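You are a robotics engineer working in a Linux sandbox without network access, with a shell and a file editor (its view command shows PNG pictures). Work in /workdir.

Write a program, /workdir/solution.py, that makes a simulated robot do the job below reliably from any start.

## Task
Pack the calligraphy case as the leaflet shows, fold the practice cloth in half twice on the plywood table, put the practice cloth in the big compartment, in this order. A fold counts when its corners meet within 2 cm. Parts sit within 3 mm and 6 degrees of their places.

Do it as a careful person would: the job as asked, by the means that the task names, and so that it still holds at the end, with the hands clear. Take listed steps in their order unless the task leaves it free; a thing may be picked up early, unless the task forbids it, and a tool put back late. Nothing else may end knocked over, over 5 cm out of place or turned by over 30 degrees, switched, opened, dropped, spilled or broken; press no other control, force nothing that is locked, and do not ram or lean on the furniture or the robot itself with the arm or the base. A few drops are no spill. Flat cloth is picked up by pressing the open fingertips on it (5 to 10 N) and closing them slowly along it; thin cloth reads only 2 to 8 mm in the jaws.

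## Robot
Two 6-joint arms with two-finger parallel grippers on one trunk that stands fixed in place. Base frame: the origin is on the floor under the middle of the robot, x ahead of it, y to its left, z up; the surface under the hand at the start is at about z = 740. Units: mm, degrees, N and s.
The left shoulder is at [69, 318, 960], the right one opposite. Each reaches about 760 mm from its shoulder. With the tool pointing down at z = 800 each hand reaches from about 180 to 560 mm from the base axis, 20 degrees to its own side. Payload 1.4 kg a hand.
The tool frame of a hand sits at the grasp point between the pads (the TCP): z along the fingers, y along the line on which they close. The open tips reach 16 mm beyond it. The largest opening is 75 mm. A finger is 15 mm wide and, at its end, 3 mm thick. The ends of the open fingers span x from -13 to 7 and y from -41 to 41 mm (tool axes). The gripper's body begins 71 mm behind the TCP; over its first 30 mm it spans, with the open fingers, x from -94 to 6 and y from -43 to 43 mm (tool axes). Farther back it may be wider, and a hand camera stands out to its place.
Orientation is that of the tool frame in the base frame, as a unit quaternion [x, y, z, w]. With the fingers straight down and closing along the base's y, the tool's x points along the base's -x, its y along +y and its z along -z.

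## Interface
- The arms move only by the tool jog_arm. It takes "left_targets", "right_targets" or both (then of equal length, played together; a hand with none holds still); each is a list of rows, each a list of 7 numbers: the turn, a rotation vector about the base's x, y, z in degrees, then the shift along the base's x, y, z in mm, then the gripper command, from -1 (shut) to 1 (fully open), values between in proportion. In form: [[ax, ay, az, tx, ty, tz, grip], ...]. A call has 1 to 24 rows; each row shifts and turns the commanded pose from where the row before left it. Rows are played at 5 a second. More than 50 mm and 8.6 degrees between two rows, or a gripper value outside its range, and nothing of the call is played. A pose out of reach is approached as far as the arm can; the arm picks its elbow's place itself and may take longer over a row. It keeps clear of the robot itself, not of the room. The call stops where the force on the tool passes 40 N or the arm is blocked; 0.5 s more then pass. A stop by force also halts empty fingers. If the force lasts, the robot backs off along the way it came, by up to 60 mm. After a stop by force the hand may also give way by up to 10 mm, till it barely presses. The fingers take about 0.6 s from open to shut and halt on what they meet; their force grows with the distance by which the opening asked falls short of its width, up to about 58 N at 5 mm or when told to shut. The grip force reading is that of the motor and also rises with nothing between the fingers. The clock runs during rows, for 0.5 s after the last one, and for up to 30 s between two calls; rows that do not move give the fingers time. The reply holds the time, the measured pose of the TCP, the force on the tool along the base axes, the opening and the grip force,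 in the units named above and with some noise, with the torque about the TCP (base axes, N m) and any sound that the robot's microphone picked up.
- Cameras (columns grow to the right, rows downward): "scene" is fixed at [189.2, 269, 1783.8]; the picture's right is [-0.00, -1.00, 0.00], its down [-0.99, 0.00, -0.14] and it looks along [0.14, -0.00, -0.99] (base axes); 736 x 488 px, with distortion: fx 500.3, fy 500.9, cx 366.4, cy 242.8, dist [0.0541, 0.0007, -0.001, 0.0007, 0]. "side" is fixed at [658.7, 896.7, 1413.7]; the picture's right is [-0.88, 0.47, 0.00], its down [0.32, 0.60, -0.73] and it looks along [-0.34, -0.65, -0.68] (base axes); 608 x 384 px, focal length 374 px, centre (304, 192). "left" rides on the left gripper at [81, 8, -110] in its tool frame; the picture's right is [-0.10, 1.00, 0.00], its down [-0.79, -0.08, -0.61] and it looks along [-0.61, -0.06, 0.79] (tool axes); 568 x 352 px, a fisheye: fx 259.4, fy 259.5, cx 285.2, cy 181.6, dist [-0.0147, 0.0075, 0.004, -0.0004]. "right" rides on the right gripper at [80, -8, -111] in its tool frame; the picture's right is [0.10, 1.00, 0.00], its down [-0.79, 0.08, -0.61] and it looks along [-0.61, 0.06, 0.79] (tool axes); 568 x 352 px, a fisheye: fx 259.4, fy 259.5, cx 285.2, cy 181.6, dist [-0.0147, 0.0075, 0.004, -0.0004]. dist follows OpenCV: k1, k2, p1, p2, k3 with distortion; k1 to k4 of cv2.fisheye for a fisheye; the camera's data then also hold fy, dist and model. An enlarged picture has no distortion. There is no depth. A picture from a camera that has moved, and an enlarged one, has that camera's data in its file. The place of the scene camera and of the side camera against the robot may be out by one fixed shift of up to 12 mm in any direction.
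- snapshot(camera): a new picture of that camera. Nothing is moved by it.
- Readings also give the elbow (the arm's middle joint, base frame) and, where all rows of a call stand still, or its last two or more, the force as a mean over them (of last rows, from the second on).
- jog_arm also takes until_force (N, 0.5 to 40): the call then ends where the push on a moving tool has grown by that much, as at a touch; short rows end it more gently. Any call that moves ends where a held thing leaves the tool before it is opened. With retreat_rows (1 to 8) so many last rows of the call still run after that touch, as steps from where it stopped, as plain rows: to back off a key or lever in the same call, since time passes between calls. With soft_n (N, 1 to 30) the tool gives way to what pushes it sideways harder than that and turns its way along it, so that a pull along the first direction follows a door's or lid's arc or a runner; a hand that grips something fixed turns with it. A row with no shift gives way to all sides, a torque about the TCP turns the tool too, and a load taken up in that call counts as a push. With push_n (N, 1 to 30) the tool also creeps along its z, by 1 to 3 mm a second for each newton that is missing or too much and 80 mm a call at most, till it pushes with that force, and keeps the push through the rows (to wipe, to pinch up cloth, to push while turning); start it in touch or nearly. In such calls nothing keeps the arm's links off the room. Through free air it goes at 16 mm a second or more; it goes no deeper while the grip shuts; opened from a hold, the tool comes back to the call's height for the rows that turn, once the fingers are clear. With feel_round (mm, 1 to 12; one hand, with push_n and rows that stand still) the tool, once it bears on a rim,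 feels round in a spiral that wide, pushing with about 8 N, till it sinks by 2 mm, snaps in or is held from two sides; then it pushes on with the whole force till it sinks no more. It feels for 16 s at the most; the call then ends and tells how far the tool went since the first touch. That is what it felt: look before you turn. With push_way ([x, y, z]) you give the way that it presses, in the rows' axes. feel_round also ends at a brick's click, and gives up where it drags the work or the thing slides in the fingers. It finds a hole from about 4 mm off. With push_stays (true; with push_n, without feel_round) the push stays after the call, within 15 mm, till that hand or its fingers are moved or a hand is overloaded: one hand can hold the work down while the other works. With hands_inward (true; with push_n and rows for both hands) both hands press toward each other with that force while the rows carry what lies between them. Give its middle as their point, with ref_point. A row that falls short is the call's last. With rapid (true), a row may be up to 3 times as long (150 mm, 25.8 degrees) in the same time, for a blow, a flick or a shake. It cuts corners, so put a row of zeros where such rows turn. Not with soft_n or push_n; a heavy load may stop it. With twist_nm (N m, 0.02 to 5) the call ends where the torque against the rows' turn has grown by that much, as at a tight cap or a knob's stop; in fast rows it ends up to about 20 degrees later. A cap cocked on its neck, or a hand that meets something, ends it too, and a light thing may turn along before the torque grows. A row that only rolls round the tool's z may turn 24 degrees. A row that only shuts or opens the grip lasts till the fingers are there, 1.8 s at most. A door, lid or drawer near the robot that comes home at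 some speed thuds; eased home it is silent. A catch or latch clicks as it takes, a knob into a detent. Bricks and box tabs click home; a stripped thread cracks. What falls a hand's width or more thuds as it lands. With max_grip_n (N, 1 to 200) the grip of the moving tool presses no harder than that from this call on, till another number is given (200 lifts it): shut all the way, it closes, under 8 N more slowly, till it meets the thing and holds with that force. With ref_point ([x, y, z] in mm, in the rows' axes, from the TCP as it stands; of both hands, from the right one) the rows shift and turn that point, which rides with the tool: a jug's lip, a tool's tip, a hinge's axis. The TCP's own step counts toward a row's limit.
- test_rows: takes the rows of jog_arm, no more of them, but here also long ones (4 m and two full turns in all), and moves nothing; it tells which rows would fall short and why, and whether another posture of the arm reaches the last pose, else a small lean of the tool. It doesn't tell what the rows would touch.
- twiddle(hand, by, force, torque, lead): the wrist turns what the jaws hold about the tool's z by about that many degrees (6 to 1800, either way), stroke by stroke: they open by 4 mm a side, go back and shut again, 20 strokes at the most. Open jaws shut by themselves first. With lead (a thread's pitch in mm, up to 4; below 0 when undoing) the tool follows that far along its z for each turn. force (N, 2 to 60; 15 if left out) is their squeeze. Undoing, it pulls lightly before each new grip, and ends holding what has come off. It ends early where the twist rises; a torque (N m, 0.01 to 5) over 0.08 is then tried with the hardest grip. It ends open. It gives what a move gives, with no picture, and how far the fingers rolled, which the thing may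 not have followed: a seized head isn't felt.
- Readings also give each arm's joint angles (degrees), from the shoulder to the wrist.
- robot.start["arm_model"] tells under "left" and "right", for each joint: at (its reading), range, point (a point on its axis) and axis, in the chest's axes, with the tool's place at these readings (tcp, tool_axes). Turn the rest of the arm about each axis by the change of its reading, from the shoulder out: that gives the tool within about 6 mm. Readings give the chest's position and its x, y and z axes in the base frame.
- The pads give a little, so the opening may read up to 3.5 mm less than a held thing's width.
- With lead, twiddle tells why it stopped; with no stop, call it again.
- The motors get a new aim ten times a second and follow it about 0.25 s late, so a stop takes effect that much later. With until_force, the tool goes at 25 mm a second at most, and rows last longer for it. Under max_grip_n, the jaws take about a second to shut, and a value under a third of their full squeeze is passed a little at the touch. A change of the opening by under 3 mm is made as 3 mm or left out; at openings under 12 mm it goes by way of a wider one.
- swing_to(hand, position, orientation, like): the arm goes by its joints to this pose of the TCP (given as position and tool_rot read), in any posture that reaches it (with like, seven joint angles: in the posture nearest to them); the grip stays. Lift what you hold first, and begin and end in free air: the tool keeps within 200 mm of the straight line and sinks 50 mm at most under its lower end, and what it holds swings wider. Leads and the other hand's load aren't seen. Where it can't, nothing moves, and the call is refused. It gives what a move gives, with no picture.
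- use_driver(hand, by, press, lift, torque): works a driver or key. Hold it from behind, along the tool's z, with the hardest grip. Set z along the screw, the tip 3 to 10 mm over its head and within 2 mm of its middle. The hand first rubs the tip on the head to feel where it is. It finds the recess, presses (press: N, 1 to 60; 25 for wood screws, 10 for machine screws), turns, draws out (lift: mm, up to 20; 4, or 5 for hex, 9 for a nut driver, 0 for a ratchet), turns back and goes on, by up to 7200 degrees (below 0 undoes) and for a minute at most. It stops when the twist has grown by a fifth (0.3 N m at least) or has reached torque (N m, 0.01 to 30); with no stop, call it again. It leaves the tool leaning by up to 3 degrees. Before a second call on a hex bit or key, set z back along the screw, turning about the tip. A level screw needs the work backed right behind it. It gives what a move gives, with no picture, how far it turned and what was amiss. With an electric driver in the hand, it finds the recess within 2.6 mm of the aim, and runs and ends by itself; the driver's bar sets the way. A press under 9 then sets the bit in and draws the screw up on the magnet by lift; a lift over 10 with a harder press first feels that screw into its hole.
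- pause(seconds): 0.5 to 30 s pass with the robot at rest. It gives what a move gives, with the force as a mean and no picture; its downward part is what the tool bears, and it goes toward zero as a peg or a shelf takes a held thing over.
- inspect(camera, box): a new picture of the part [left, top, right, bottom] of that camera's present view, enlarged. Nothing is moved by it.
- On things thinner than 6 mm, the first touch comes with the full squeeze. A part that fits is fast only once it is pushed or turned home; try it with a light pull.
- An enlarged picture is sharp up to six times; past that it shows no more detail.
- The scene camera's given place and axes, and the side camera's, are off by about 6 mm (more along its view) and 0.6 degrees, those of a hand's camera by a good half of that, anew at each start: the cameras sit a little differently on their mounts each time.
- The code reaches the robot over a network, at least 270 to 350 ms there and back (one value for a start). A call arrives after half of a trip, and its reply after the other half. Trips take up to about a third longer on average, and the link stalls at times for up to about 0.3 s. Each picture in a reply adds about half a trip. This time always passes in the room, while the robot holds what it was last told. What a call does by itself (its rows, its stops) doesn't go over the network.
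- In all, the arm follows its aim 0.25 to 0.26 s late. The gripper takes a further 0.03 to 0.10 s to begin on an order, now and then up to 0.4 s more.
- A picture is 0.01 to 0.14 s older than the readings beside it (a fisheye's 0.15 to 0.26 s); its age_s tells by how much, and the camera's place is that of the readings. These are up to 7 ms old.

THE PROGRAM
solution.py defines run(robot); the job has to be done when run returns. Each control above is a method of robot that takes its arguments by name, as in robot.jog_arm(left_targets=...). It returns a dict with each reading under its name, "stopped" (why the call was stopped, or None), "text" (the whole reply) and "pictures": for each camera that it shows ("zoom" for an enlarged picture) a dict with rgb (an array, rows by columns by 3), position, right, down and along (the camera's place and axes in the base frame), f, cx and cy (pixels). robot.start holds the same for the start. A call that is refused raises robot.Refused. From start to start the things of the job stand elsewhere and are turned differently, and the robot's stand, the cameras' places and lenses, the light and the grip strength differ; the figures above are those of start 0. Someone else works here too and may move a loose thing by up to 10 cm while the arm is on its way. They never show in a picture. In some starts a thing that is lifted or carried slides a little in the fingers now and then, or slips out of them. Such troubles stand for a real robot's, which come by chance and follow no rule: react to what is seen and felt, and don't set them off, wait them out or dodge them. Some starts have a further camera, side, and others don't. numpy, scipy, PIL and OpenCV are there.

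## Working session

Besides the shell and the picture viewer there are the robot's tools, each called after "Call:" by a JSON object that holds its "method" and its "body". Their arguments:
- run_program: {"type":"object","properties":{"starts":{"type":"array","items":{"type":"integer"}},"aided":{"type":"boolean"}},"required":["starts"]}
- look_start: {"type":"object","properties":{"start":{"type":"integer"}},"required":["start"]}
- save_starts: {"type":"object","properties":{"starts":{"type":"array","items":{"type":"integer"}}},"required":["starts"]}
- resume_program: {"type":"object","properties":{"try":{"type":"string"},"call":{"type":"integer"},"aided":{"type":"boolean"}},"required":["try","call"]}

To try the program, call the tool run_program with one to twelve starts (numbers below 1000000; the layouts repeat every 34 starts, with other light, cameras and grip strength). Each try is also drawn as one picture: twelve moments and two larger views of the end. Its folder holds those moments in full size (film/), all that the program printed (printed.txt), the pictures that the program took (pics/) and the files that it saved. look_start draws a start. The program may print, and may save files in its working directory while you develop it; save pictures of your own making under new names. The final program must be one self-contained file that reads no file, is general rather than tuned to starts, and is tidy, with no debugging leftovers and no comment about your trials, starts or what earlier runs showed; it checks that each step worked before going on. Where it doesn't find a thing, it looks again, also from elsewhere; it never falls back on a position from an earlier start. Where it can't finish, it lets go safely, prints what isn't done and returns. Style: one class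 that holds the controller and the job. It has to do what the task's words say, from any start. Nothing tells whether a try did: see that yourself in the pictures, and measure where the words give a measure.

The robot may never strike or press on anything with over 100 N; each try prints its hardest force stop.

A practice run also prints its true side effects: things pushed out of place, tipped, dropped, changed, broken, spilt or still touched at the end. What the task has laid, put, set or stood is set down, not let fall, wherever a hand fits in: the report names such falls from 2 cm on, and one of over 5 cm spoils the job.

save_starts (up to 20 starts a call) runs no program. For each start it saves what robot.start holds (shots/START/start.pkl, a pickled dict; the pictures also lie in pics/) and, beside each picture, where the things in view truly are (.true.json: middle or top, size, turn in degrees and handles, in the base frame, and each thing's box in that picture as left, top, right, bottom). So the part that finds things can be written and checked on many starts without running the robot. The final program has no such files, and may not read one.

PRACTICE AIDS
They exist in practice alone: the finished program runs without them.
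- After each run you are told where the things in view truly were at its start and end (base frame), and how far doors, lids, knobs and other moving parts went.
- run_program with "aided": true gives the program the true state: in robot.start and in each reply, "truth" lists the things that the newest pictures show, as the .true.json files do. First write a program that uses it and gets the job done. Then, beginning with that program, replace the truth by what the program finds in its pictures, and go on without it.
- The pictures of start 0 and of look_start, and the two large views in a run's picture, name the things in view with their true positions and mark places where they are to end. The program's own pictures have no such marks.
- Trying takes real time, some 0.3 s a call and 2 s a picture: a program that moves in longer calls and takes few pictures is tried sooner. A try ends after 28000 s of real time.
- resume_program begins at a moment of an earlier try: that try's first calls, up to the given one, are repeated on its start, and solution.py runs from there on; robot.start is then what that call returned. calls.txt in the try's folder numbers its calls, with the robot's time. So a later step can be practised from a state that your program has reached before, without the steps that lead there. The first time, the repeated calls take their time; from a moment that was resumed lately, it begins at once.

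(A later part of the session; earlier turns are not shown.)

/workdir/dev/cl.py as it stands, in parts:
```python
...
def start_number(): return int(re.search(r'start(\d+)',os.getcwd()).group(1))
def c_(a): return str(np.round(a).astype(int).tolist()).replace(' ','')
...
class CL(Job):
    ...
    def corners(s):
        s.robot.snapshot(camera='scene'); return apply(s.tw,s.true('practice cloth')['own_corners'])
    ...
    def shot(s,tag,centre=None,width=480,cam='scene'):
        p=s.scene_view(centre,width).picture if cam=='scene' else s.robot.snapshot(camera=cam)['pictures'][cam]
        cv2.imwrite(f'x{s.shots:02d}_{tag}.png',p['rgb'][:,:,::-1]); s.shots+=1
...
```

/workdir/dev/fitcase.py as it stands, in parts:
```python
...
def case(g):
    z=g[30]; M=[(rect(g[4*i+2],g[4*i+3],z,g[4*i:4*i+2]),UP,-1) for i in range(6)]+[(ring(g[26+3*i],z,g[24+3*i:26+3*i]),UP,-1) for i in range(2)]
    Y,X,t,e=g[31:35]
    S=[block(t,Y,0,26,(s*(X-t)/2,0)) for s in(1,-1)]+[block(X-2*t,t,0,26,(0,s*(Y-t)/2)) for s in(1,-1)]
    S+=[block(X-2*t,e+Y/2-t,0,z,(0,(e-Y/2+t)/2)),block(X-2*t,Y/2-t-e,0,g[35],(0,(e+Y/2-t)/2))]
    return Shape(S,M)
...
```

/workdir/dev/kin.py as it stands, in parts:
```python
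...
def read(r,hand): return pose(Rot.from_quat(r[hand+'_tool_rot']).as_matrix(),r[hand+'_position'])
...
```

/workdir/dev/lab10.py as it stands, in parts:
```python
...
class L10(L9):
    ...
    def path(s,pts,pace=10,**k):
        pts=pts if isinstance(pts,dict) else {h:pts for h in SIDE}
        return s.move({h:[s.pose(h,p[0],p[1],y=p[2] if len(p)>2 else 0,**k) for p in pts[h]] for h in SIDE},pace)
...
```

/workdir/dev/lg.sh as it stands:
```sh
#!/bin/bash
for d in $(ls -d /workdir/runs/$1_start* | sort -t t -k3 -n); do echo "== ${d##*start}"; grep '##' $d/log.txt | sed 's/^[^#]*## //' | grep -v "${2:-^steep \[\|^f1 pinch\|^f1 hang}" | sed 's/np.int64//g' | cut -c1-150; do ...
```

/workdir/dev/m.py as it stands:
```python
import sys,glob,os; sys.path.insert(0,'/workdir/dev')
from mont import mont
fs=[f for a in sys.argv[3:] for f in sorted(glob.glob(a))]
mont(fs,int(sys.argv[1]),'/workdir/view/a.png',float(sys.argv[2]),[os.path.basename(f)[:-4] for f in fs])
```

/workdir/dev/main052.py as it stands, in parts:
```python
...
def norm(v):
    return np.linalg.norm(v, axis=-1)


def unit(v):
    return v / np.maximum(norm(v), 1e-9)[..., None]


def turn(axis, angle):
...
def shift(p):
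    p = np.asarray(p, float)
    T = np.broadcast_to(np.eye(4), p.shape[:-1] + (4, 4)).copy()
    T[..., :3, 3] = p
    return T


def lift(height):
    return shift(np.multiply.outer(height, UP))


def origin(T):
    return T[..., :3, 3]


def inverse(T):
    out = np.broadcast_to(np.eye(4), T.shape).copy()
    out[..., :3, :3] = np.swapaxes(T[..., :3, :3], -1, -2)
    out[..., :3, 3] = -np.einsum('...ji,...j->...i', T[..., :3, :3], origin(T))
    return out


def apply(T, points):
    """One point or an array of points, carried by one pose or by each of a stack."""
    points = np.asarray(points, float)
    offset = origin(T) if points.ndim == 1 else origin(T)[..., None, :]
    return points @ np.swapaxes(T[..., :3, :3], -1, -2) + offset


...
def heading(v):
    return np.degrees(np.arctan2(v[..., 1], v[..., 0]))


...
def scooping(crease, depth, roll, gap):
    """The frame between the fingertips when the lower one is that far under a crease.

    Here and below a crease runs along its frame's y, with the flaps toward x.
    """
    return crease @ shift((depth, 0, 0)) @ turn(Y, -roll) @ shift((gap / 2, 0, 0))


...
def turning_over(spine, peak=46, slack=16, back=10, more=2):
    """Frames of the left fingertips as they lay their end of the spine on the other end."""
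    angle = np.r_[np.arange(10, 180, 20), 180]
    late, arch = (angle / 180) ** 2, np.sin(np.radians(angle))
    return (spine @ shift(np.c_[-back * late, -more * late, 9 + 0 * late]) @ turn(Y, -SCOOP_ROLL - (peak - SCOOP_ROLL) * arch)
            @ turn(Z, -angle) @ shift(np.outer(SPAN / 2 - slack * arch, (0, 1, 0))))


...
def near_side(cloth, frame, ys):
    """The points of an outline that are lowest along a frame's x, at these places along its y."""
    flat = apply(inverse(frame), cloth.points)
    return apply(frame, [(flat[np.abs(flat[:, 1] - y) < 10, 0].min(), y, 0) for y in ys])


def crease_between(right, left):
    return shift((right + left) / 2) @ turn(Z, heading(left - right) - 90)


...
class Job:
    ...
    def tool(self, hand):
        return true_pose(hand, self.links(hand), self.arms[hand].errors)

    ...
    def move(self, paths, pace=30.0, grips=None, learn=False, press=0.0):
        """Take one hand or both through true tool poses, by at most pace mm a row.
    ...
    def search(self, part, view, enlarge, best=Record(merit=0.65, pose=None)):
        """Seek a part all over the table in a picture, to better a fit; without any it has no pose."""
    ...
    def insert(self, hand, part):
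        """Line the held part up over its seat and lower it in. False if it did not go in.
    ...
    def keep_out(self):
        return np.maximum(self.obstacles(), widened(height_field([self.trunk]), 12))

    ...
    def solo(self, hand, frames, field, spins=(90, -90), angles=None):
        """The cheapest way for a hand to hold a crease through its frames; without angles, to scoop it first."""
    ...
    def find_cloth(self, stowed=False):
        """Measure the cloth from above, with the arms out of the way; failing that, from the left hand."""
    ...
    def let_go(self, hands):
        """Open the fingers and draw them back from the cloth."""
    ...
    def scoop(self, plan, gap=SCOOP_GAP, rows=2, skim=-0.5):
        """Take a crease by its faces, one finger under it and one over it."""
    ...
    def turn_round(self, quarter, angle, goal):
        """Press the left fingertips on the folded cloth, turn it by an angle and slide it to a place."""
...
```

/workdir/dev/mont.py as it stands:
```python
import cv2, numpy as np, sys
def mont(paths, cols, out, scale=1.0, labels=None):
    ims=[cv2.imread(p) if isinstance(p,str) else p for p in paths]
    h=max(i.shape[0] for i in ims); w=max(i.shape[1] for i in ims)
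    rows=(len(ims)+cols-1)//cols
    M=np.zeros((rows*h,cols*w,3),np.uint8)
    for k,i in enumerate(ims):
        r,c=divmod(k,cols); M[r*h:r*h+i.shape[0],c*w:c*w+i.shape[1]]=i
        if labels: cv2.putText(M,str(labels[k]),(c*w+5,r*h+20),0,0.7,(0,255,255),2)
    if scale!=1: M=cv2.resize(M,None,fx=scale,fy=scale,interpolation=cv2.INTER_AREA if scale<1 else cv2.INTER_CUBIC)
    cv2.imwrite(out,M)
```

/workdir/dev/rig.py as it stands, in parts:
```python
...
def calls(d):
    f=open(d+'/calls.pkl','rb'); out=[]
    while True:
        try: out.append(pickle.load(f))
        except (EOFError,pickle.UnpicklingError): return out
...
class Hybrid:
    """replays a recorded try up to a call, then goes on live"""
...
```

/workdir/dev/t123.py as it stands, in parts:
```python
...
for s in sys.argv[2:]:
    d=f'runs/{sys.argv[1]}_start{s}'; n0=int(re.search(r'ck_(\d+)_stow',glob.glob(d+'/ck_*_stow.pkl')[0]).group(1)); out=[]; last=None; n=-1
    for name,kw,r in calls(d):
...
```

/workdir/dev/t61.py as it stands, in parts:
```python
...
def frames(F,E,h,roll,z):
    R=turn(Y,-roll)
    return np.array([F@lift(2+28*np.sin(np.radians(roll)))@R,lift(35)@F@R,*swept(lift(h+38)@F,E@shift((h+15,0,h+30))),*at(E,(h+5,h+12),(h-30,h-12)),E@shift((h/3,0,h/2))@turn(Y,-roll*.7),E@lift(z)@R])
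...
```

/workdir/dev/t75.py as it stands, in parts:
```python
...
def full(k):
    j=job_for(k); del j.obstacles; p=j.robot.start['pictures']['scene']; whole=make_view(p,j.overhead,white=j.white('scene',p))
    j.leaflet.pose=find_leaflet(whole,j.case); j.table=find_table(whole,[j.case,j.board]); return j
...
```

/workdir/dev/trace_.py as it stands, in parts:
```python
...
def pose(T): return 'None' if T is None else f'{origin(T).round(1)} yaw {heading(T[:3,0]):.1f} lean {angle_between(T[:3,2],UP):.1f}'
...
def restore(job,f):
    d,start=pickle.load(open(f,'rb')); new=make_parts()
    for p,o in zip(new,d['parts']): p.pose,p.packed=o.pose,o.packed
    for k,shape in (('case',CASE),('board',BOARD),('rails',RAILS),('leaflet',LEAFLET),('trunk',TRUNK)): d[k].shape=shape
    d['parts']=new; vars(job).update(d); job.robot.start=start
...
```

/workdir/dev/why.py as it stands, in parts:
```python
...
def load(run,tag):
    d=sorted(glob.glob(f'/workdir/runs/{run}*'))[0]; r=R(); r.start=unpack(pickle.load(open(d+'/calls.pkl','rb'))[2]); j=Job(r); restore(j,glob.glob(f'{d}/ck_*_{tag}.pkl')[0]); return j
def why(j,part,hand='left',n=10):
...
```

```bash
cd /workdir; cat > dev/lab30.py <<'E'
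from cl import *
import glob
def pop():
    L=open('/workdir/dev/queue.txt').read().strip().split('\n'); open('/workdir/dev/queue.txt','w').write('\n'.join(L[1:])+'\n'); return eval('dict(%s)'%L[0])
def resume(robot,cls,run,tag,more):
    d=f'/workdir/runs/{run}_start{start_number()}'; f=glob.glob(d+f'/ck_*_{tag}.pkl')[0]; n=int(re.search(r'ck_(\d+)_',f).group(1))
    h=Hybrid(robot,d,n+more); j=STATE.job=cls(h); restore(j,f); j.robot=h
    k=0;m=0
    while m<n:
        k+=1; m+=not isinstance(h.old.c[k][2],str)
    h.old.k=k; STATE.n=n; return j
def tow(crease, case, depth, roll, gap):
    end, hold = case @ shift((0, 42, 5)) @ turn(Z, 90), scooping(crease, depth, roll, gap)
    far, aside, _ = origin(inverse(end) @ hold)
    out = np.r_[far - 12, np.linspace(far - 45, 100, 4), 55, 22, 7, 0]
    up = np.r_[46, np.full(4, 70), 62, 36, 18, 9]
    left = np.clip((out - 100) / (far - 112), 0, 1)
    way = (end @ shift(np.c_[out, aside * left, up]) @ turn(Z, heading((inverse(end) @ crease)[:3, X]) * left)
           @ turn(Y, -np.interp(out, (7, 22, far-100, far-12), (32, 46, 46, min(roll,55)))))
    return np.array([hold, lift(15) @ hold, *way])
_hp=M.hand_points
def slim(gap,opening=0.0):
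    p,k=_hp(gap,opening); p=p.copy(); m=p[:,2]==-64; q=p[m].copy(); q[:,2]=-101; p[m,1]*=43/62; p[m,2]=-71; p=np.vstack([p,q])
    return p,np.interp(-p[:, 2], (-16, 60), (0.3, 4))
class L30(CL):
    def d(s): C=s.corners(); return c_((C[[0,2,1]]-C[3])[:,:2])+f's{norm(C[:,None]-C).max():.0f}'
    def trial(s,depth=6,roll=46,gap=32,along=0,follow=0):
        goal = origin(s.cloth.frame).copy(); goal[Y] = s.case.pose[Y, 3] + 395
        s.turn_round(s.cloth, 180, goal); out=[s.d()]
        crease = crease_between(*near_side(s.cloth, s.cloth.frame @ turn(Z, 90), (-40, 40)))@shift((0,-along,0))
        M.hand_points=slim
        plan = s.solo('right', tow(crease, s.case.pose@shift((along,0,0)), depth, roll, gap), s.keep_out())
        old=s.set_gap
        def sg(hand,g,rows=1,**k):
            if g==0:
                out.append(s.d()); s.shot('open',cam='right')
                if follow:
                    way=unit(crease[:3,X]*(1,1,0)); T=s.tool('right')
                    return s.move({'right':[shift(follow*way*k/3)@T for k in (1,2,3,3)]},50,{'right':np.r_[np.linspace(gap/37.5-1,-1,4)[1:],-1,-1]})
            return old(hand,g,rows,**k)
        s.set_gap=sg
        out.append('gap %.1f'%s.scoop(plan,gap)); out.append(s.d()); s.shot('shut',cam='right'); s.shot('shut',origin(crease),260)
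        s.move({'right': [lift(2) @ s.tool('right'), *plan.path[1:]]}, 8); s.let_go(['right']); out.append(s.d())
        s.find_cloth(stowed=True); s.shot('in',origin(s.cloth.frame),320); print(*out,c_(s.cloth.size))
def run(robot):
    v=pop(); print(v); j=resume(robot,L30,'052','stow',14)
    try: j.trial(**v)
    except Exception as e: log(traceback.format_exc()); print('FAILED',repr(e)[:100])
E
cat > solution.py <<'E'
import sys; sys.path.insert(0,'/workdir/dev')
from lab30 import *
E
cat > dev/queue.txt <<'E'
depth=18,gap=40
depth=10,roll=62
depth=6,along=30
E
sed -n 88,108p runs/052_start51/calls.txt | cut -c1-80
```

```text
88 176.6 s inspect
89 177.5 s snapshot
90 178.1 s snapshot
91 178.7 s inspect
92 182.6 s jog_arm
93 186.1 s jog_arm
94 186.6 s snapshot
95 187.2 s snapshot
96 189.8 s jog_arm
97 191.7 s jog_arm
98 196.0 s jog_arm
99 200.1 s jog_arm
100 204.2 s jog_arm
101 206.5 s jog_arm
102 210.7 s jog_arm
103 211.0 s snapshot
104 211.9 s inspect
105 217.5 s jog_arm
106 217.9 s snapshot
107 218.5 s snapshot
108 221.5 s jog_arm
```

```bash
cd /workdir; sed -i "s/^        goal = origin(s.cloth.frame).copy(); goal\[Y\]/        s.shot('f2',origin(s.cloth.frame),320); goal = origin(s.cloth.frame).copy(); goal[Y]/" dev/lab30.py; python -c "import sys; sys.path.insert(0,'dev'); import lab30"
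```

```text
(no output)
```

Call:
{"method": "resume_program", "body": {"try": "052_start51", "call": 104, "aided": true}}

```text
start 51: the program ran to its end; ended at 262 s after 22 calls; force stops 0; side effects: none; picture: runs/053_start51/film.png
truly, at the start (base frame, mm): beige writing brush middle [363.0, 478.0, 764.0], turned -90.0 degrees; brass paperweight middle [217.0, 557.0, 756.0], turned 1.0 degrees; brown writing brush middle [363.0, 438.0, 764.0], turned -90.0 degrees; brass paperweight middle [444.0, 543.0, 758.0], turned -52.0 degrees; ink stone middle [251.0, 355.0, 760.0], turned -90.0 degrees; black ink bottle middle [436.0, 393.0, 782.0], turned -90.0 degrees; stone seal middle [583.0, 363.0, 750.0], turned -168.0 degrees; seal paste pot middle [505.0, 297.0, 758.0], turned 97.0 degrees; ink stone cover middle [358.0, 355.0, 757.0], turned -90.0 degrees; paste pot cover middle [498.0, 417.0, 763.0], turned -90.0 degrees; practice cloth middle [364.0, 119.0, 741.0], its own corners [[190.0, 264.0, 741.0], [187.0, -10.0, 741.0], [530.0, -18.0, 741.0], [533.0, 255.0, 741.0]], 100% lying open; plywood table top [548.0, 105.0, 740.0], turned 90.0 degrees; big compartment top [348.0, -145.0, 744.0], turned -90.0 degrees; calligraphy parts board middle [363.0, 425.0, 750.0], turned -90.0 degrees; calligraphy case middle [348.0, -240.0, 753.0], turned -90.0 degrees; calligraphy leaflet middle [648.0, 43.0, 873.0], turned -94.0 degrees
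truly, at the end (base frame, mm): beige writing brush middle [363.0, 478.0, 764.0], turned -90.0 degrees; brass paperweight middle [217.0, 557.0, 756.0], turned 1.0 degrees; brown writing brush middle [363.0, 438.0, 764.0], turned -90.0 degrees; brass paperweight middle [444.0, 543.0, 758.0], turned -52.0 degrees; ink stone middle [251.0, 355.0, 760.0], turned -90.0 degrees; black ink bottle middle [436.0, 393.0, 782.0], turned -90.0 degrees; stone seal middle [583.0, 363.0, 750.0], turned -168.0 degrees; seal paste pot middle [505.0, 297.0, 758.0], turned 97.0 degrees; ink stone cover middle [358.0, 355.0, 757.0], turned -90.0 degrees; paste pot cover middle [498.0, 417.0, 763.0], turned -90.0 degrees; practice cloth middle [347.0, -150.0, 749.0], its own corners [[274.0, -78.0, 751.0], [268.0, -83.0, 745.0], [267.0, -79.0, 747.0], [285.0, -73.0, 748.0]], 27% lying open; plywood table top [548.0, 105.0, 740.0], turned 90.0 degrees; big compartment top [348.0, -145.0, 744.0], turned -90.0 degrees; blue letter tile middle [388.0, -589.0, 780.0], turned -90.0 degrees; letter rail middle [321.0, -652.0, 759.0], turned -90.0 degrees; orange letter tile middle [388.0, -631.0, 780.0], turned -90.0 degrees
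{'depth': 18, 'gap': 40}
[[-14,-2],[-14,-10],[-13,-14]]s19 [[-14,-2],[-14,-9],[-13,-14]]s19 gap 7.5 [[-13,-4],[-14,-10],[-13,-14]]s19 [[-11,-5],[-18,-6],[-17,-10]]s20 [174,143]
```

```bash
cd /workdir; ls -t dev/lab*.py | head -16 | tr '\n' ' '; for k in 19 20 21 22 23 24 25 26 28; do echo "--- lab$k"; grep -n "turning_over\|VAR\|flip" dev/lab$k.py | cut -c1-230 | head -8; done
```

```text
dev/lab30.py dev/lab29.py dev/lab28.py dev/lab27.py dev/lab26.py dev/lab25.py dev/lab24.py dev/lab23.py dev/lab22.py dev/lab21.py dev/lab20.py dev/lab19.py dev/lab18.py dev/lab17.py dev/lab16.py dev/lab15.py --- lab19
19:    def flip_plan(j,hand,roll,more,back):
22:    def flip(j,hand,roll,more,back):
25:        P=j.flip_plan(hand,roll,more,back).poses; j.move({hand:P[:-1]},12); j.move({hand:P[-1]},5); j.off(hand)
27:        j.shot('flipped',origin(j.E)+(70,-40*SIDE[hand],0),400); log('##   flipped',hand,j.diff())
--- lab20
49:    def flip(j,roll,more,back):
52:            Q=j.flip_plan('left',roll,more,back).poses
55:            C=j.corners(); e=(C[[0,3]].mean(0)-C[[1,2]].mean(0))[:2]; log('##   flip',round(back),round(more),j.diff(C))
60:        j.shot('flipped',origin(j.E)+(70,-40,0),400); log('##   flipped',j.diff())
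--- lab21
28:    def flip(j,roll,more,back):
30:        Q=j.flip_plan('left',roll,more,back).poses; j.move({'left':Q[:-1]},12); j.move({'left':Q[-1]},5); j.off('left')
32:        j.shot('flipped',origin(j.E)+(70,-40,0),400); log('##   flipped',j.diff())
40:    def unflip(j,more,back):
51:        j.shot('flipped',origin(j.E)+(70,50,0),400); log('##   gap',g,'flipped',j.diff())
--- lab22
--- lab23
--- lab24
--- lab25
3:    def flip(s,plan):
5:        for k,T in enumerate(plan.flip[:-1]):
7:            s.move({'left':plan.flip[:4] if k==3 else T},12); C=apply(inverse(S),s.corners()); s.shot('flip',origin(S)+(90,-20,0),400)
--- lab26
5:    def flip_way(s,S,shape): return s.solo('left',turning_over(S,*shape),s.keep_out(),[90],(0,0)).path
17:    def flips(s,plan,names):
20:            shape,pace,back=FLIPS[n]; way=s.flip_way(S,shape); A=s.rel(S)
25:            way=s.flip_way(S,(46,10)); s.move({'left':way[-2::-1]+[lift(4)@shift((-6,14,0))@home]},12); s.move({'left':home},6)
29:    F='ARLFG'; j.flips(plan,F[k%5:]+F[:k%5])
--- lab28
21:    def flip(s,plan):
22:        S=plan.spine; way=plan.flip; A=s.rel(S); log('## f1',c_(A[0,:2]-A[3,:2]),c_(A[1,:2]-A[2,:2]))
24:        s.plan_=plan; checkpoint(s,'flip'); out=[]
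32:    if j.flip(plan):
```

```bash
cd /workdir; for r in 045 046 047 048 049 050 051; do echo "#### $r $(grep -h 'from lab' runs/${r}_start*/solution.py | sort -u | tr '\n' ' ')"; for d in runs/${r}_start*; do echo -n "${d##*start}: "; grep '##' $d/log.txt | sed 's/^[^#]*## //' | grep '^f2\|^var\|^V' | cut -c1-70 | tr '\n' ' '; echo; done; done | cut -c1-200
```

```text
#### 045 from lab23 import * 
129: f2 [[13,-2],[5,1],[8,5]] spread 13 size [183,137] at [437,99] -1 
130: f2 [[4,-51],[-5,-47],[-32,-26]] spread 53 size [178,137] at [435,9] -5 
3: f2 [[8,-2],[3,2],[1,5]] spread 11 size [180,136] at [436,98] -0 
41: f2 [[8,-11],[10,4],[-7,22]] spread 36 size [176,135] at [389,168] 0 
42: f2 [[5,-14],[-6,-18],[-22,1]] spread 31 size [183,133] at [471,95] -1 
81: f2 [[6,-15],[-14,-16],[4,3]] spread 26 size [177,140] at [470,143] -3 
85: f2 [[5,-8],[1,-14],[-13,10]] spread 28 size [177,142] at [410,29] 0 
9: f2 [[10,-3],[6,3],[5,5]] spread 11 size [180,136] at [417,-8] -1 
#### 046 from lab24 import * 
111: f2 [[8,-6],[-2,-10],[-1,-7]] spread 11 size [184,137] at [433,-4] 0 
149: f2 [[10,-3],[13,9],[13,11]] spread 17 size [179,138] at [458,156] 0 
187: f2 [[-3,-55],[13,-34],[12,-28]] spread 55 size [180,144] at [393,29] - 
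231: f2 [[10,-3],[6,5],[8,11]] spread 15 size [179,138] at [436,90] -2 
266: f2 [[-253,8],[49,-268],[-287,-263]] spread 409 size [324,294] at [371, 
3: f2 [[5,-50],[12,-43],[13,-33]] spread 50 size [181,136] at [435,118] - 
41: f2 [[7,-8],[-6,-18],[-19,3]] spread 29 size [177,136] at [389,168] 1 
76: 
#### 047 from lab25 import * 
105: f2 [[-338,17],[-22,-272],[-336,-251]] spread 429 size [345,273] at [40 
119: 
17: f2 [[-289,-6],[42,-271],[-297,-277]] spread 423 size [341,383] at [328 
3: f2 [[10,-1],[10,11],[8,12]] spread 15 size [176,138] at [396,117] -1 
37: f2 [[9,-11],[6,-3],[4,0]] spread 14 size [176,134] at [416,123] -2 
43: f2 [[-12,-12],[34,-50],[34,-40]] spread 60 size [173,149] at [398,3] - 
71: f2 [[19,-3],[26,6],[26,10]] spread 28 size [180,138] at [452,106] 9 
77: f2 [[7,0],[77,36],[74,38]] spread 85 size [176,147] at [394,-28] 6 
#### 048 
0: 
13: 
15: 
16: 
21: 
26: 
3: 
31: 
33: 
8: 
#### 049 from lab26 import * 
149: 
3: 
31: 
51: 
65: 
75: 
76: 
77: 
95: 
96: 
#### 050 from lab27 import * 
51: 
#### 051 from lab28 import * 
105: f2 [[9,-6],[-4,13],[13,28]] spread 34 
130: f2 [[10,-2],[4,-10],[-2,-5]] spread 13 
17: f2 [[9,2],[19,33],[18,35]] spread 39 
266: f2 [[10,-7],[-24,-7],[4,7]] spread 34 
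31: f2 [[17,-110],[9,-105],[27,-73]] spread 111 
41: f2 [[12,-2],[-30,-2],[-8,6]] spread 42 
42: f2 [[20,5],[2,20],[23,30]] spread 38 
43: f2 [[11,-6],[-12,-12],[8,1]] spread 24 
51: f2 [[10,-4],[-9,16],[10,31]] spread 35 
77: f2 [[11,-7],[-7,16],[15,28]] spread 35 
81: f2 [[3,0],[-3,11],[2,28]] spread 28 
85: f2 [[13,-47],[21,-27],[22,-23]] spread 49 
```

```bash
cd /workdir; cat dev/lab26.py; dev/lg.sh 049 'xxxx' | paste -sd' ' | sed 's/== /\n/g' | cut -c1-700; ls runs/052_start31/x*; ls runs/047_start3/x*
```

```text
from cl import *
FLIPS={'A':((46,10),12,0),'R':((46,10),12,1),'L':((28,10),12,0),'F':((62,10),40,0),'G':((46,10),40,0)}
class L26(CL):
    def rel(s,S): return apply(inverse(S),s.corners())
    def flip_way(s,S,shape): return s.solo('left',turning_over(S,*shape),s.keep_out(),[90],(0,0)).path
    def pinches(s,variants):
        for k in range(8):
            c=s.find_cloth(); plan=s.plan_folds(c); s.keep=k>=len(variants)-1; s.force,s.stop_gap=variants[k%len(variants)]
            ok=s.pinch(plan); m=said().split()[-2:]
            log('##',f'P {s.force}/{s.stop_gap}',c_(c.size),c_(origin(c.frame)[:2]),' '.join(x.split('(')[0] for x in m),ok)
            if ok: return plan
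            s.smooth(plan.frames[0])
    def lay(s,plan):
        s.E=plan.spine
        s.move({hand: path[2:-7] for hand, path in plan.paths.items()}, 18); s.note(s.robot.pause(seconds=1.5))
        s.move({hand: path[-7:] for hand, path in plan.paths.items()}, 8); s.let_go(['right']); s.park('right',30)
    def flips(s,plan,names):
        S=plan.spine; home=plan.paths['left'][-1]
        for n in names:
            shape,pace,back=FLIPS[n]; way=s.flip_way(S,shape); A=s.rel(S)
            if back: s.move({'left':way[:8]+way[6:5:-1]},pace); s.move({'left':way[7:-1]},pace)
            else: s.move({'left':way[:-1]},pace)
            s.move({'left':way[-1]},5); C=s.rel(S); s.shot(n,origin(S)+(90,-20,0),400)
            log('##',n,'pre',c_(A[[0,3],:2]),c_(A[1,:2]-A[2,:2]),'post',c_((C[[0,3,1]]-C[2])[:,:2]),'spread %.0f'%norm(C[:,None]-C).max())
            way=s.flip_way(S,(46,10)); s.move({'left':way[-2::-1]+[lift(4)@shift((-6,14,0))@home]},12); s.move({'left':home},6)
def work(j):
    j.setup(); n=start_number(); k=n//34+n%34
    V=[(10,21),(5,21),(10,26),(5,26)]; plan=j.pinches(V[k%4:]+V[:k%4]); j.lay(plan)
    F='ARLFG'; j.flips(plan,F[k%5:]+F[:k%5])
def run(robot): guard(robot,work,L26)

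3 P 5/26 [353,280] [412,172] x-1.0g23 x-3.0g29 False P 10/21 [348,273] [371,168] x-0.5g22 x1.5g21 False P 5/21 [350,274] [417,170] x-2.0g22 x1.0g22 False P 10/26 [349,276] [383,180] x-1.0g21 x3.0g21 True F pre [[158,145],[152,141]] [-3,3] post [[4,-10],[-4,-1],[-3,3]] spread 15 G pre [[152,149],[152,131]] [-2,4] post [[19,-21],[11,25],[-1,3]] spread 47 A pre [[150,151],[150,124]] [-1,4] post [[24,-18],[18,5],[-1,4]] spread 33 R pre [[150,147],[150,122]] [0,4] post [[28,-14],[23,12],[0,4]] spread 33 L pre [[149,147],[146,121]] [0,4] post [[35,-9],[27,31],[1,4]] spread 41 
31 P 5/26 [340,281] [466,225] x2.5g10 x3.5g21 False P 10/21 [342,278] [427,225] x-0.5g24 x-7.5g33 False P 5/21 [305,271] [406,218] x0.0g22 x-2.5g28 False P 10/26 [270,272] [388,216] x25.5g12 x-5.0g26 False P 5/26 [330,275] [387,224] x2.5g21 x-1.5g27 True R pre [[151,142],[148,124]] [11,16] post [[24,7],[16,28],[14,19]] spread 32 L pre [[147,146],[148,120]] [17,18] post [[39,3],[32,28],[17,17]] spread 43 F pre [[145,146],[147,116]] [17,17] post [[45,0],[42,24],[18,17]] spread 48 G pre [[147,144],[147,116]] [18,17] post [[56,13],[50,36],[19,18]] spread 62 A pre [[146,143],[146,115]] [19,18] post [[62,18],[56,41],[20,17]] spread 69 
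51 P 10/26 [352,279] [370,117] x-0.5g23 x-8.0g33 False P 5/26 [328,278] [394,115] x-1.0g22 x-5.0g32 False P 10/21 [304,280] [418,116] x12.5g49 x-5.0g29 False P 5/21 [343,276] [395,112] x0.0g22 x-4.5g28 True F pre [[154,139],[151,120]] [15,18] post [[25,5],[11,59],[16,18]] spread 60 G pre [[138,158],[137,131]] [17,19] post [[32,-10],[26,11],[19,19]] spread 34 A pre [[140,155],[136,130]] [19,19] post [[40,-5],[35,19],[21,20]] spread 40 R pre [[143,151],[140,127]] [20,20] post [[46,-2],[40,21],[20,19]] spread 46 L pre [[143,149],[138,124]] [20,20] post [[56,10],[47,31],[22,19]] spread 57 
65 P 10/21 [342,281] [459,222] x-20.0g28 x2.5g20 False P 5/21 [347,277] [417,217] x1.0g26 x3.0g23 False P 10/26 [312,275] [401,216] x-3.5g25 x4.5g22 False P 5/26 [350,276] [427,223] x-2.0g22 x3.0g22 True L pre [[144,121],[136,126]] [-4,1] post [[-8,-19],[-22,-14],[-3,1]] spread 26 F pre [[136,140],[139,127]] [-3,1] post [[15,-6],[7,13],[-3,1]] spread 21 G pre [[137,135],[141,119]] [-3,1] post [[24,3],[17,15],[-2,1]] spread 26 A pre [[138,131],[141,117]] [-2,1] post [[31,9],[24,25],[-3,2]] spread 35 R pre [[139,129],[141,112]] [-2,1] post [[40,16],[32,32],[-2,2]] spread 45 
75 P 5/21 [351,279] [367,276] x-1.5g23 x2.5g21 False 
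76 P 10/26 [27,21] [494,230] x12.5g11 x-5.0g20 False 
77 P 5/26 [352,280] [363,70] x-1.0g23 x3.0g24 False P 10/21 [322,281] [399,68] x-1.5g22 x-6.0g31 False P 5/21 [295,277] [425,69] x23.5g46 x2.5g22 False P 10/26 [337,278] [400,66] x-1.0g20 x3.0g21 True R pre [[156,137],[151,131]] [1,4] post [[6,-5],[-4,4],[1,3]] spread 13 L pre [[148,146],[146,125]] [1,4] post [[24,-1],[18,18],[2,4]] spread 25 F pre [[144,141],[142,117]] [1,4] post [[30,-7],[29,21],[2,4]] spread 36 G pre [[147,137],[143,110]] [2,4] post [[41,-2],[34,28],[3,4]] spread 44 A pre [[148,137],[144,107]] [1,4] post [[46,3],[39,38],[2,4]] spread 54 
95 P 5/21 [351,280] [409,176] x-1.5g22 x3.0g22 False P 10/26 [352,278] [374,181] x-2.0g22 x3.0g22 False P 5/26 [350,278] [419,186] x-2.0g22 x3.0g21 False P 10/21 [351,277] [392,190] x-1.5g22 x2.5g22 True G pre [[157,139],[152,138]] [-1,1] post [[2,-1],[-8,3],[-1,1]] spread 11 A pre [[146,149],[145,132]] [-1,1] post [[24,3],[15,17],[-1,3]] spread 25 R pre [[145,143],[144,125]] [-1,2] post [[34,8],[26,20],[-1,3]] spread 35 L pre [[145,140],[143,119]] [0,2] post [[43,16],[37,40],[0,2]] spread 55 F pre [[146,137],[144,112]] [0,2] post [[45,11],[40,34],[0,2]] spread 53 
96 P 10/26 [353,280] [364,126] x-2.0g23 x2.0g22 False P 5/26 [322,277] [399,132] x-1.5g22 x3.5g22 False P 10/21 [345,278] [376,133] x-1.0g22 x2.5g22 False P 5/21 [316,274] [416,131] x-2.0g22 x1.0g22 True A pre [[153,149],[149,146]] [-2,3] post [[-2,-14],[-10,-12],[-2,3]] spread 17 R pre [[153,148],[153,133]] [-1,2] post [[18,-11],[13,0],[-1,3]] spread 24 L pre [[150,147],[150,127]] [-1,3] post [[35,0],[29,15],[-1,3]] spread 36 F pre [[147,147],[149,121]] [-1,3] post [[40,-4],[36,15],[-1,3]] spread 42 G pre [[145,143],[143,120]] [-1,2] post [[48,2],[44,28],[-1,3]] spread 52 
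149 P 5/21 [352,280] [422,231] x-1.0g23 x3.5g23 False P 10/26 [348,280] [396,231] x-0.5g23 x2.0g22 False P 5/26 [345,273] [441,225] x-1.0g21 x3.5g21 False P 10/21 [351,275] [411,231] x-2.5g23 x2.0g22 True L pre [[154,139],[153,141]] [-1,1] post [[3,1],[-3,-3],[-1,1]] spread 8 F pre [[147,147],[151,133]] [-2,1] post [[16,-3],[14,7],[0,2]] spread 17 G pre [[147,143],[149,127]] [0,2] post [[28,8],[24,19],[-1,3]] spread 31 A pre [[148,139],[149,121]] [0,2] post [[35,11],[31,28],[0,3]] spread 42 R pre [[147,139],[148,118]] [0,2] post [[38,8],[34,28],[0,2]] spread 44
runs/052_start31/x00_f1row.png
runs/052_start31/x01_f1row.png
runs/052_start31/x02_f1row.png
runs/052_start31/x03_f1row.png
runs/052_start31/x04_f1row.png
runs/052_start31/x05_f1row.png
runs/052_start31/x06_f1row.png
runs/052_start31/x07_f1row.png
runs/052_start31/x08_f1.png
runs/052_start31/x09_f2.png
runs/052_start31/x10_in.png
runs/047_start3/x00_f1row.png
runs/047_start3/x01_f1row.png
runs/047_start3/x02_f1row.png
runs/047_start3/x03_f1row.png
runs/047_start3/x04_flip.png
runs/047_start3/x05_flip.png
runs/047_start3/x06_flip.png
runs/047_start3/x07_flip.png
runs/047_start3/x08_flip.png
runs/047_start3/x09_flip.png
runs/047_start3/x10_f2.png
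```

```bash
cd /workdir; python dev/m.py 4 0.55 'runs/047_start3/x0[4-9]_flip.png' 'runs/052_start31/x08_f1.png' 'runs/052_start31/x09_f2.png' 'runs/052_start81/x*_f1.png' 'runs/052_start81/x*_f2.png' 'runs/052_start105/x*_f1.png' 'runs/052_start41/x*_f1.png'
```

```text
(no output)
```

View /workdir/view/a.png

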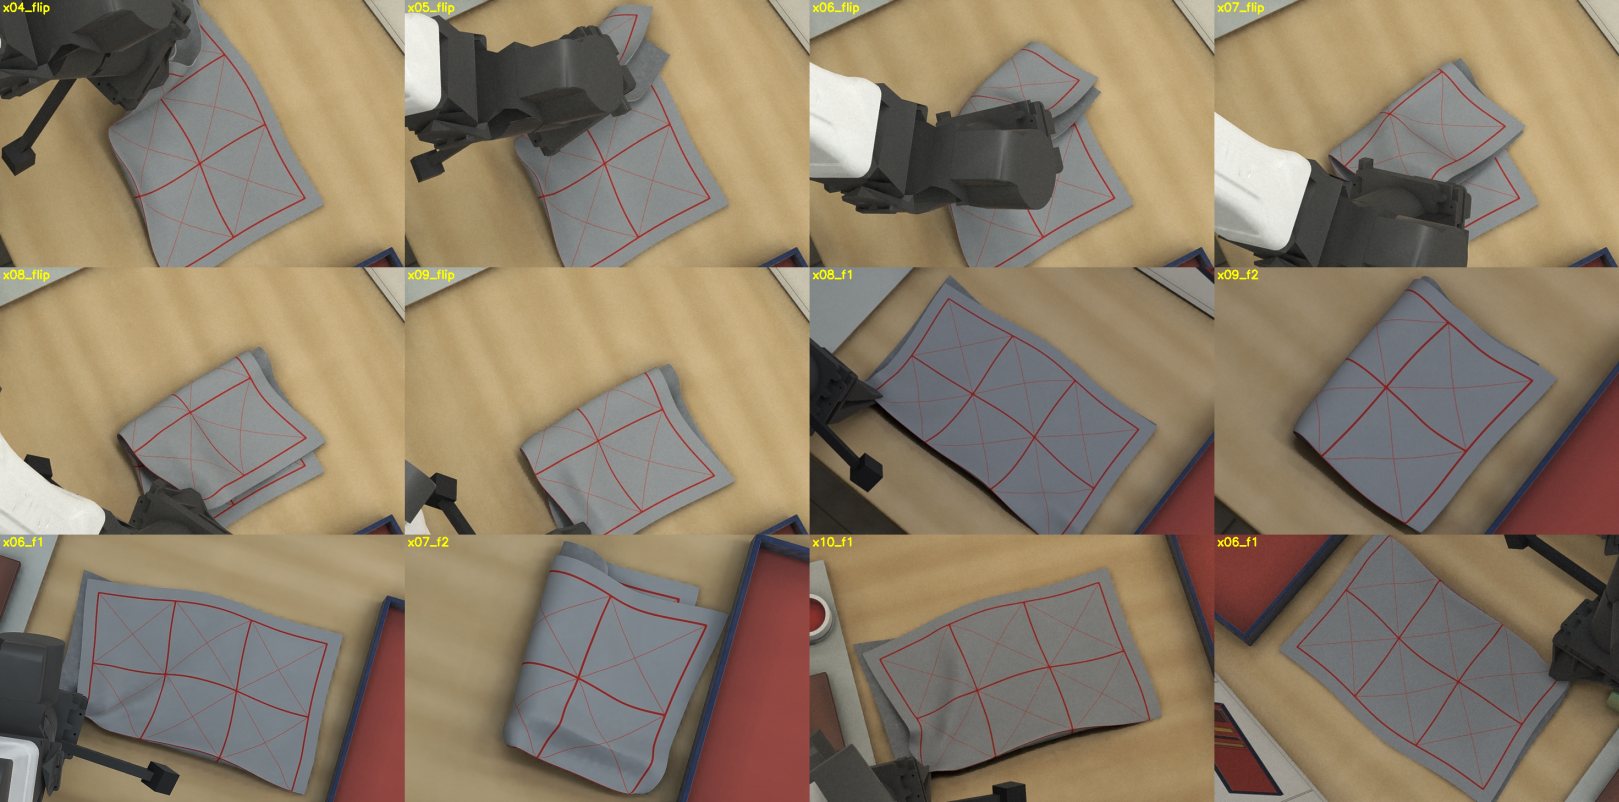

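```bash
cd /workdir; cat > dev/t124.py <<'E'
import sys; sys.path.insert(0,'/workdir/dev')
from cl import *
import glob
for s in (31,81,105,17,41,42,43,51,77,85,130,266):
    d,_=pickle.load(open(glob.glob(f'runs/052_start{s}/ck_*_flip.pkl')[0],'rb')); p=d['plan_']; out=[]
    for h in SIDE:
        G=inverse(p.frames)@np.array(p.paths[h]); z=G[:,:3,2]
        out.append(c_(np.degrees(np.arcsin(-z[:,1]*SIDE[h]))[[0,3,7,-3,-1]])+c_(np.degrees(np.arctan2(z[:,0],-z[:,2]))[[7,-3,-1]]))
    G=inverse(turning_over(p.spine))@np.array(p.flip); z=G[:,:3,2]
    print(s,c_(origin(p.frames[0])[:2]),c_(origin(p.spine)[:2]),*out,'flip',c_(np.degrees(np.arcsin(-z[:,1]))),c_(np.degrees(np.arctan2(z[:,0],-z[:,2]))))
E
python dev/t124.py
```

```text
31 [467,221] [350,229] [-5,-5,0,5,5][0,0,-5] [25,25,20,15,15][5,0,0] flip [5,5,5,5,5,5,5,5,5,5] [-5,0,0,0,0,0,0,0,0,5]
81 [423,221] [330,210] [5,0,5,5,-10][0,-15,-20] [15,20,15,10,25][0,0,0] flip [0,0,0,0,0,0,0,0,0,0] [-20,-10,-5,0,0,0,0,0,0,5]
105 [413,173] [330,201] [10,5,5,5,5][0,0,-15] [10,15,15,15,10][0,0,0] flip [10,5,5,5,5,5,5,5,5,5] [-10,-5,0,0,0,0,0,0,0,5]
17 [359,118] [310,147] [10,10,10,10,10][0,-10,-20] [10,10,10,5,5][0,0,-5] flip [10,10,5,5,5,5,5,5,5,5] [-15,-5,0,0,0,0,0,0,5,15]
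41 [362,268] [310,255] [5,0,0,-5,-5][0,-5,-15] [15,25,20,25,25][5,0,-15] flip [5,5,5,5,5,5,5,5,5,0] [-5,0,0,0,0,0,0,0,5,15]
42 [418,173] [330,180] [10,5,5,0,0][0,-15,-15] [10,15,15,15,20][0,5,0] flip [5,5,5,5,5,5,5,5,5,5] [-15,-5,0,0,0,0,0,0,0,5]
43 [359,75] [310,64] [10,10,10,10,10][0,-5,-20] [10,10,10,10,5][0,0,-5] flip [0,0,0,0,0,0,0,0,0,0] [-10,-5,0,0,0,0,0,0,5,15]
51 [367,115] [310,143] [10,10,10,10,10][0,-10,-20] [10,10,10,5,5][0,0,-5] flip [5,5,5,5,5,5,5,5,5,5] [-20,-10,-5,0,0,0,0,0,5,15]
77 [359,67] [310,56] [10,10,10,10,10][0,-5,-20] [10,10,10,10,5][0,0,-5] flip [0,0,0,0,0,0,0,0,0,0] [-10,-5,0,0,0,0,0,0,5,15]
85 [357,125] [310,133] [10,10,10,5,5][0,-5,-15] [10,10,10,15,15][0,0,-10] flip [5,5,5,5,5,5,5,5,5,5] [-15,-5,0,0,0,0,0,0,5,15]
130 [365,116] [330,103] [-10,5,5,5,5][0,-10,-20] [30,15,15,15,10][0,0,0] flip [-5,0,0,0,0,0,0,0,0,0] [-15,-5,0,0,0,0,0,0,0,10]
266 [366,120] [330,108] [-10,5,5,10,5][0,-5,-20] [30,15,15,10,10][0,0,0] flip [-5,0,0,0,0,0,0,0,0,0] [-15,-5,0,0,0,0,0,0,0,10]
```

```bash
cd /workdir; python dev/m.py 3 0.72 'runs/052_start31/x08_f1.png' 'runs/052_start130/x*_f1.png' 'runs/052_start43/x*_f1.png' 'runs/052_start31/x09_f2.png' 'runs/052_start130/x*_f2.png' 'runs/052_start43/x*_f2.png'; python - <<'E'
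import sys; sys.path.insert(0,'/workdir/dev')
from cl import *
import glob
for s in (31,130,43):
    d,_=pickle.load(open(glob.glob(f'runs/052_start{s}/ck_*_flip.pkl')[0],'rb')); n0=int(re.search(r'ck_(\d+)',glob.glob(f'runs/052_start{s}/ck_*_flip.pkl')[0]).group(1)); S=d['plan_'].spine; n=-1; last=None
    for name,kw,r in calls(f'runs/052_start{s}'):
        if isinstance(r,str): continue
        n+=1; t=[x for x in (r.get('truth') or []) if x['name']=='practice cloth']
        if t and n0-12<=n<=n0+10:
            C=apply(inverse(S)@d['tw'],t[0]['own_corners'])
            if last is None or np.abs(C-last).max()>1: print(s,n,name[:4],c_(C)); last=C
E
```

```text
31 73 snap [[-31,141,0],[-41,-133,0],[267,-149,0],[273,124,0]]
31 74 jog_ [[-25,142,0],[-38,-130,0],[265,-148,0],[268,125,0]]
31 75 jog_ [[147,138,28],[161,-135,26],[174,-139,26],[155,132,32]]
31 76 jog_ [[257,142,14],[256,-132,17],[258,-135,20],[270,137,29]]
31 77 paus [[251,141,14],[250,-132,17],[253,-135,21],[265,137,28]]
31 78 jog_ [[233,142,0],[228,-131,0],[226,-133,1],[223,139,2]]
31 79 jog_ [[211,143,0],[208,-131,0],[205,-133,1],[201,140,2]]
31 80 jog_ [[154,146,0],[156,-127,0],[153,-130,1],[142,143,2]]
31 81 jog_ [[154,146,0],[155,-128,0],[153,-130,1],[142,143,2]]
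31 87 jog_ [[153,146,0],[156,-127,0],[153,-130,1],[140,143,2]]
31 88 jog_ [[184,92,12],[156,-127,0],[153,-130,1],[175,49,0]]
31 89 jog_ [[191,-40,0],[156,-127,0],[153,-130,1],[177,-46,0]]
31 90 jog_ [[164,-125,2],[155,-128,0],[152,-130,1],[152,-99,3]]
31 91 jog_ [[153,-146,0],[152,-130,0],[150,-132,1],[145,-105,3]]
31 92 jog_ [[152,-147,0],[152,-130,0],[149,-132,1],[143,-106,3]]
130 67 snap [[-113,159,0],[-118,-115,0],[190,-124,0],[190,150,0]]
130 69 jog_ [[-107,160,0],[-114,-113,0],[186,-124,0],[187,150,0]]
130 70 jog_ [[51,145,18],[84,-126,33],[88,-125,33],[70,133,27]]
130 71 jog_ [[229,135,8],[239,-138,23],[247,-137,27],[254,132,25]]
130 72 paus [[230,135,9],[240,-138,23],[249,-136,27],[254,132,26]]
130 73 jog_ [[222,140,0],[220,-133,0],[222,-131,1],[214,140,2]]
130 74 jog_ [[167,135,0],[155,-139,0],[156,-137,1],[156,136,1]]
130 81 jog_ [[165,135,0],[155,-138,0],[155,-137,1],[153,136,1]]
130 82 jog_ [[180,112,22],[155,-138,0],[155,-137,1],[180,52,0]]
130 83 jog_ [[197,-42,0],[155,-139,0],[155,-137,1],[182,-56,0]]
130 84 jog_ [[168,-131,2],[153,-139,0],[154,-138,1],[149,-133,3]]
130 85 jog_ [[156,-150,4],[152,-140,0],[153,-138,2],[139,-146,3]]
130 86 jog_ [[153,-151,4],[150,-140,0],[151,-139,2],[136,-146,3]]
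130 87 jog_ [[153,-148,4],[150,-140,0],[151,-139,2],[137,-146,3]]
43 65 snap [[-99,161,0],[-106,-113,0],[203,-124,0],[206,150,0]]
43 66 jog_ [[-93,163,0],[-103,-110,0],[198,-123,0],[202,150,0]]
43 67 jog_ [[100,157,23],[102,-117,25],[117,-119,25],[113,154,30]]
43 68 jog_ [[244,145,15],[258,-128,19],[258,-129,26],[261,144,30]]
43 69 paus [[244,146,16],[254,-127,19],[260,-129,25],[261,144,31]]
43 70 jog_ [[224,148,0],[226,-125,0],[236,-127,1],[226,146,0]]
43 71 jog_ [[193,148,0],[195,-126,0],[200,-127,2],[192,146,2]]
43 72 jog_ [[161,143,0],[156,-130,0],[158,-131,2],[152,143,2]]
43 73 jog_ [[160,144,0],[155,-130,0],[158,-130,2],[152,144,2]]
43 79 jog_ [[159,145,0],[155,-129,0],[158,-129,2],[150,144,2]]
43 80 jog_ [[175,121,24],[155,-129,0],[158,-129,2],[175,70,0]]
43 81 jog_ [[191,-48,0],[155,-129,0],[158,-129,2],[186,-51,0]]
43 82 jog_ [[158,-138,4],[154,-130,0],[157,-130,2],[151,-133,3]]
43 83 jog_ [[146,-150,4],[147,-134,0],[150,-134,2],[139,-145,2]]
43 84 jog_ [[145,-151,4],[147,-134,0],[149,-135,2],[138,-145,2]]
43 85 jog_ [[147,-148,4],[147,-134,0],[149,-135,2],[138,-145,2]]
```

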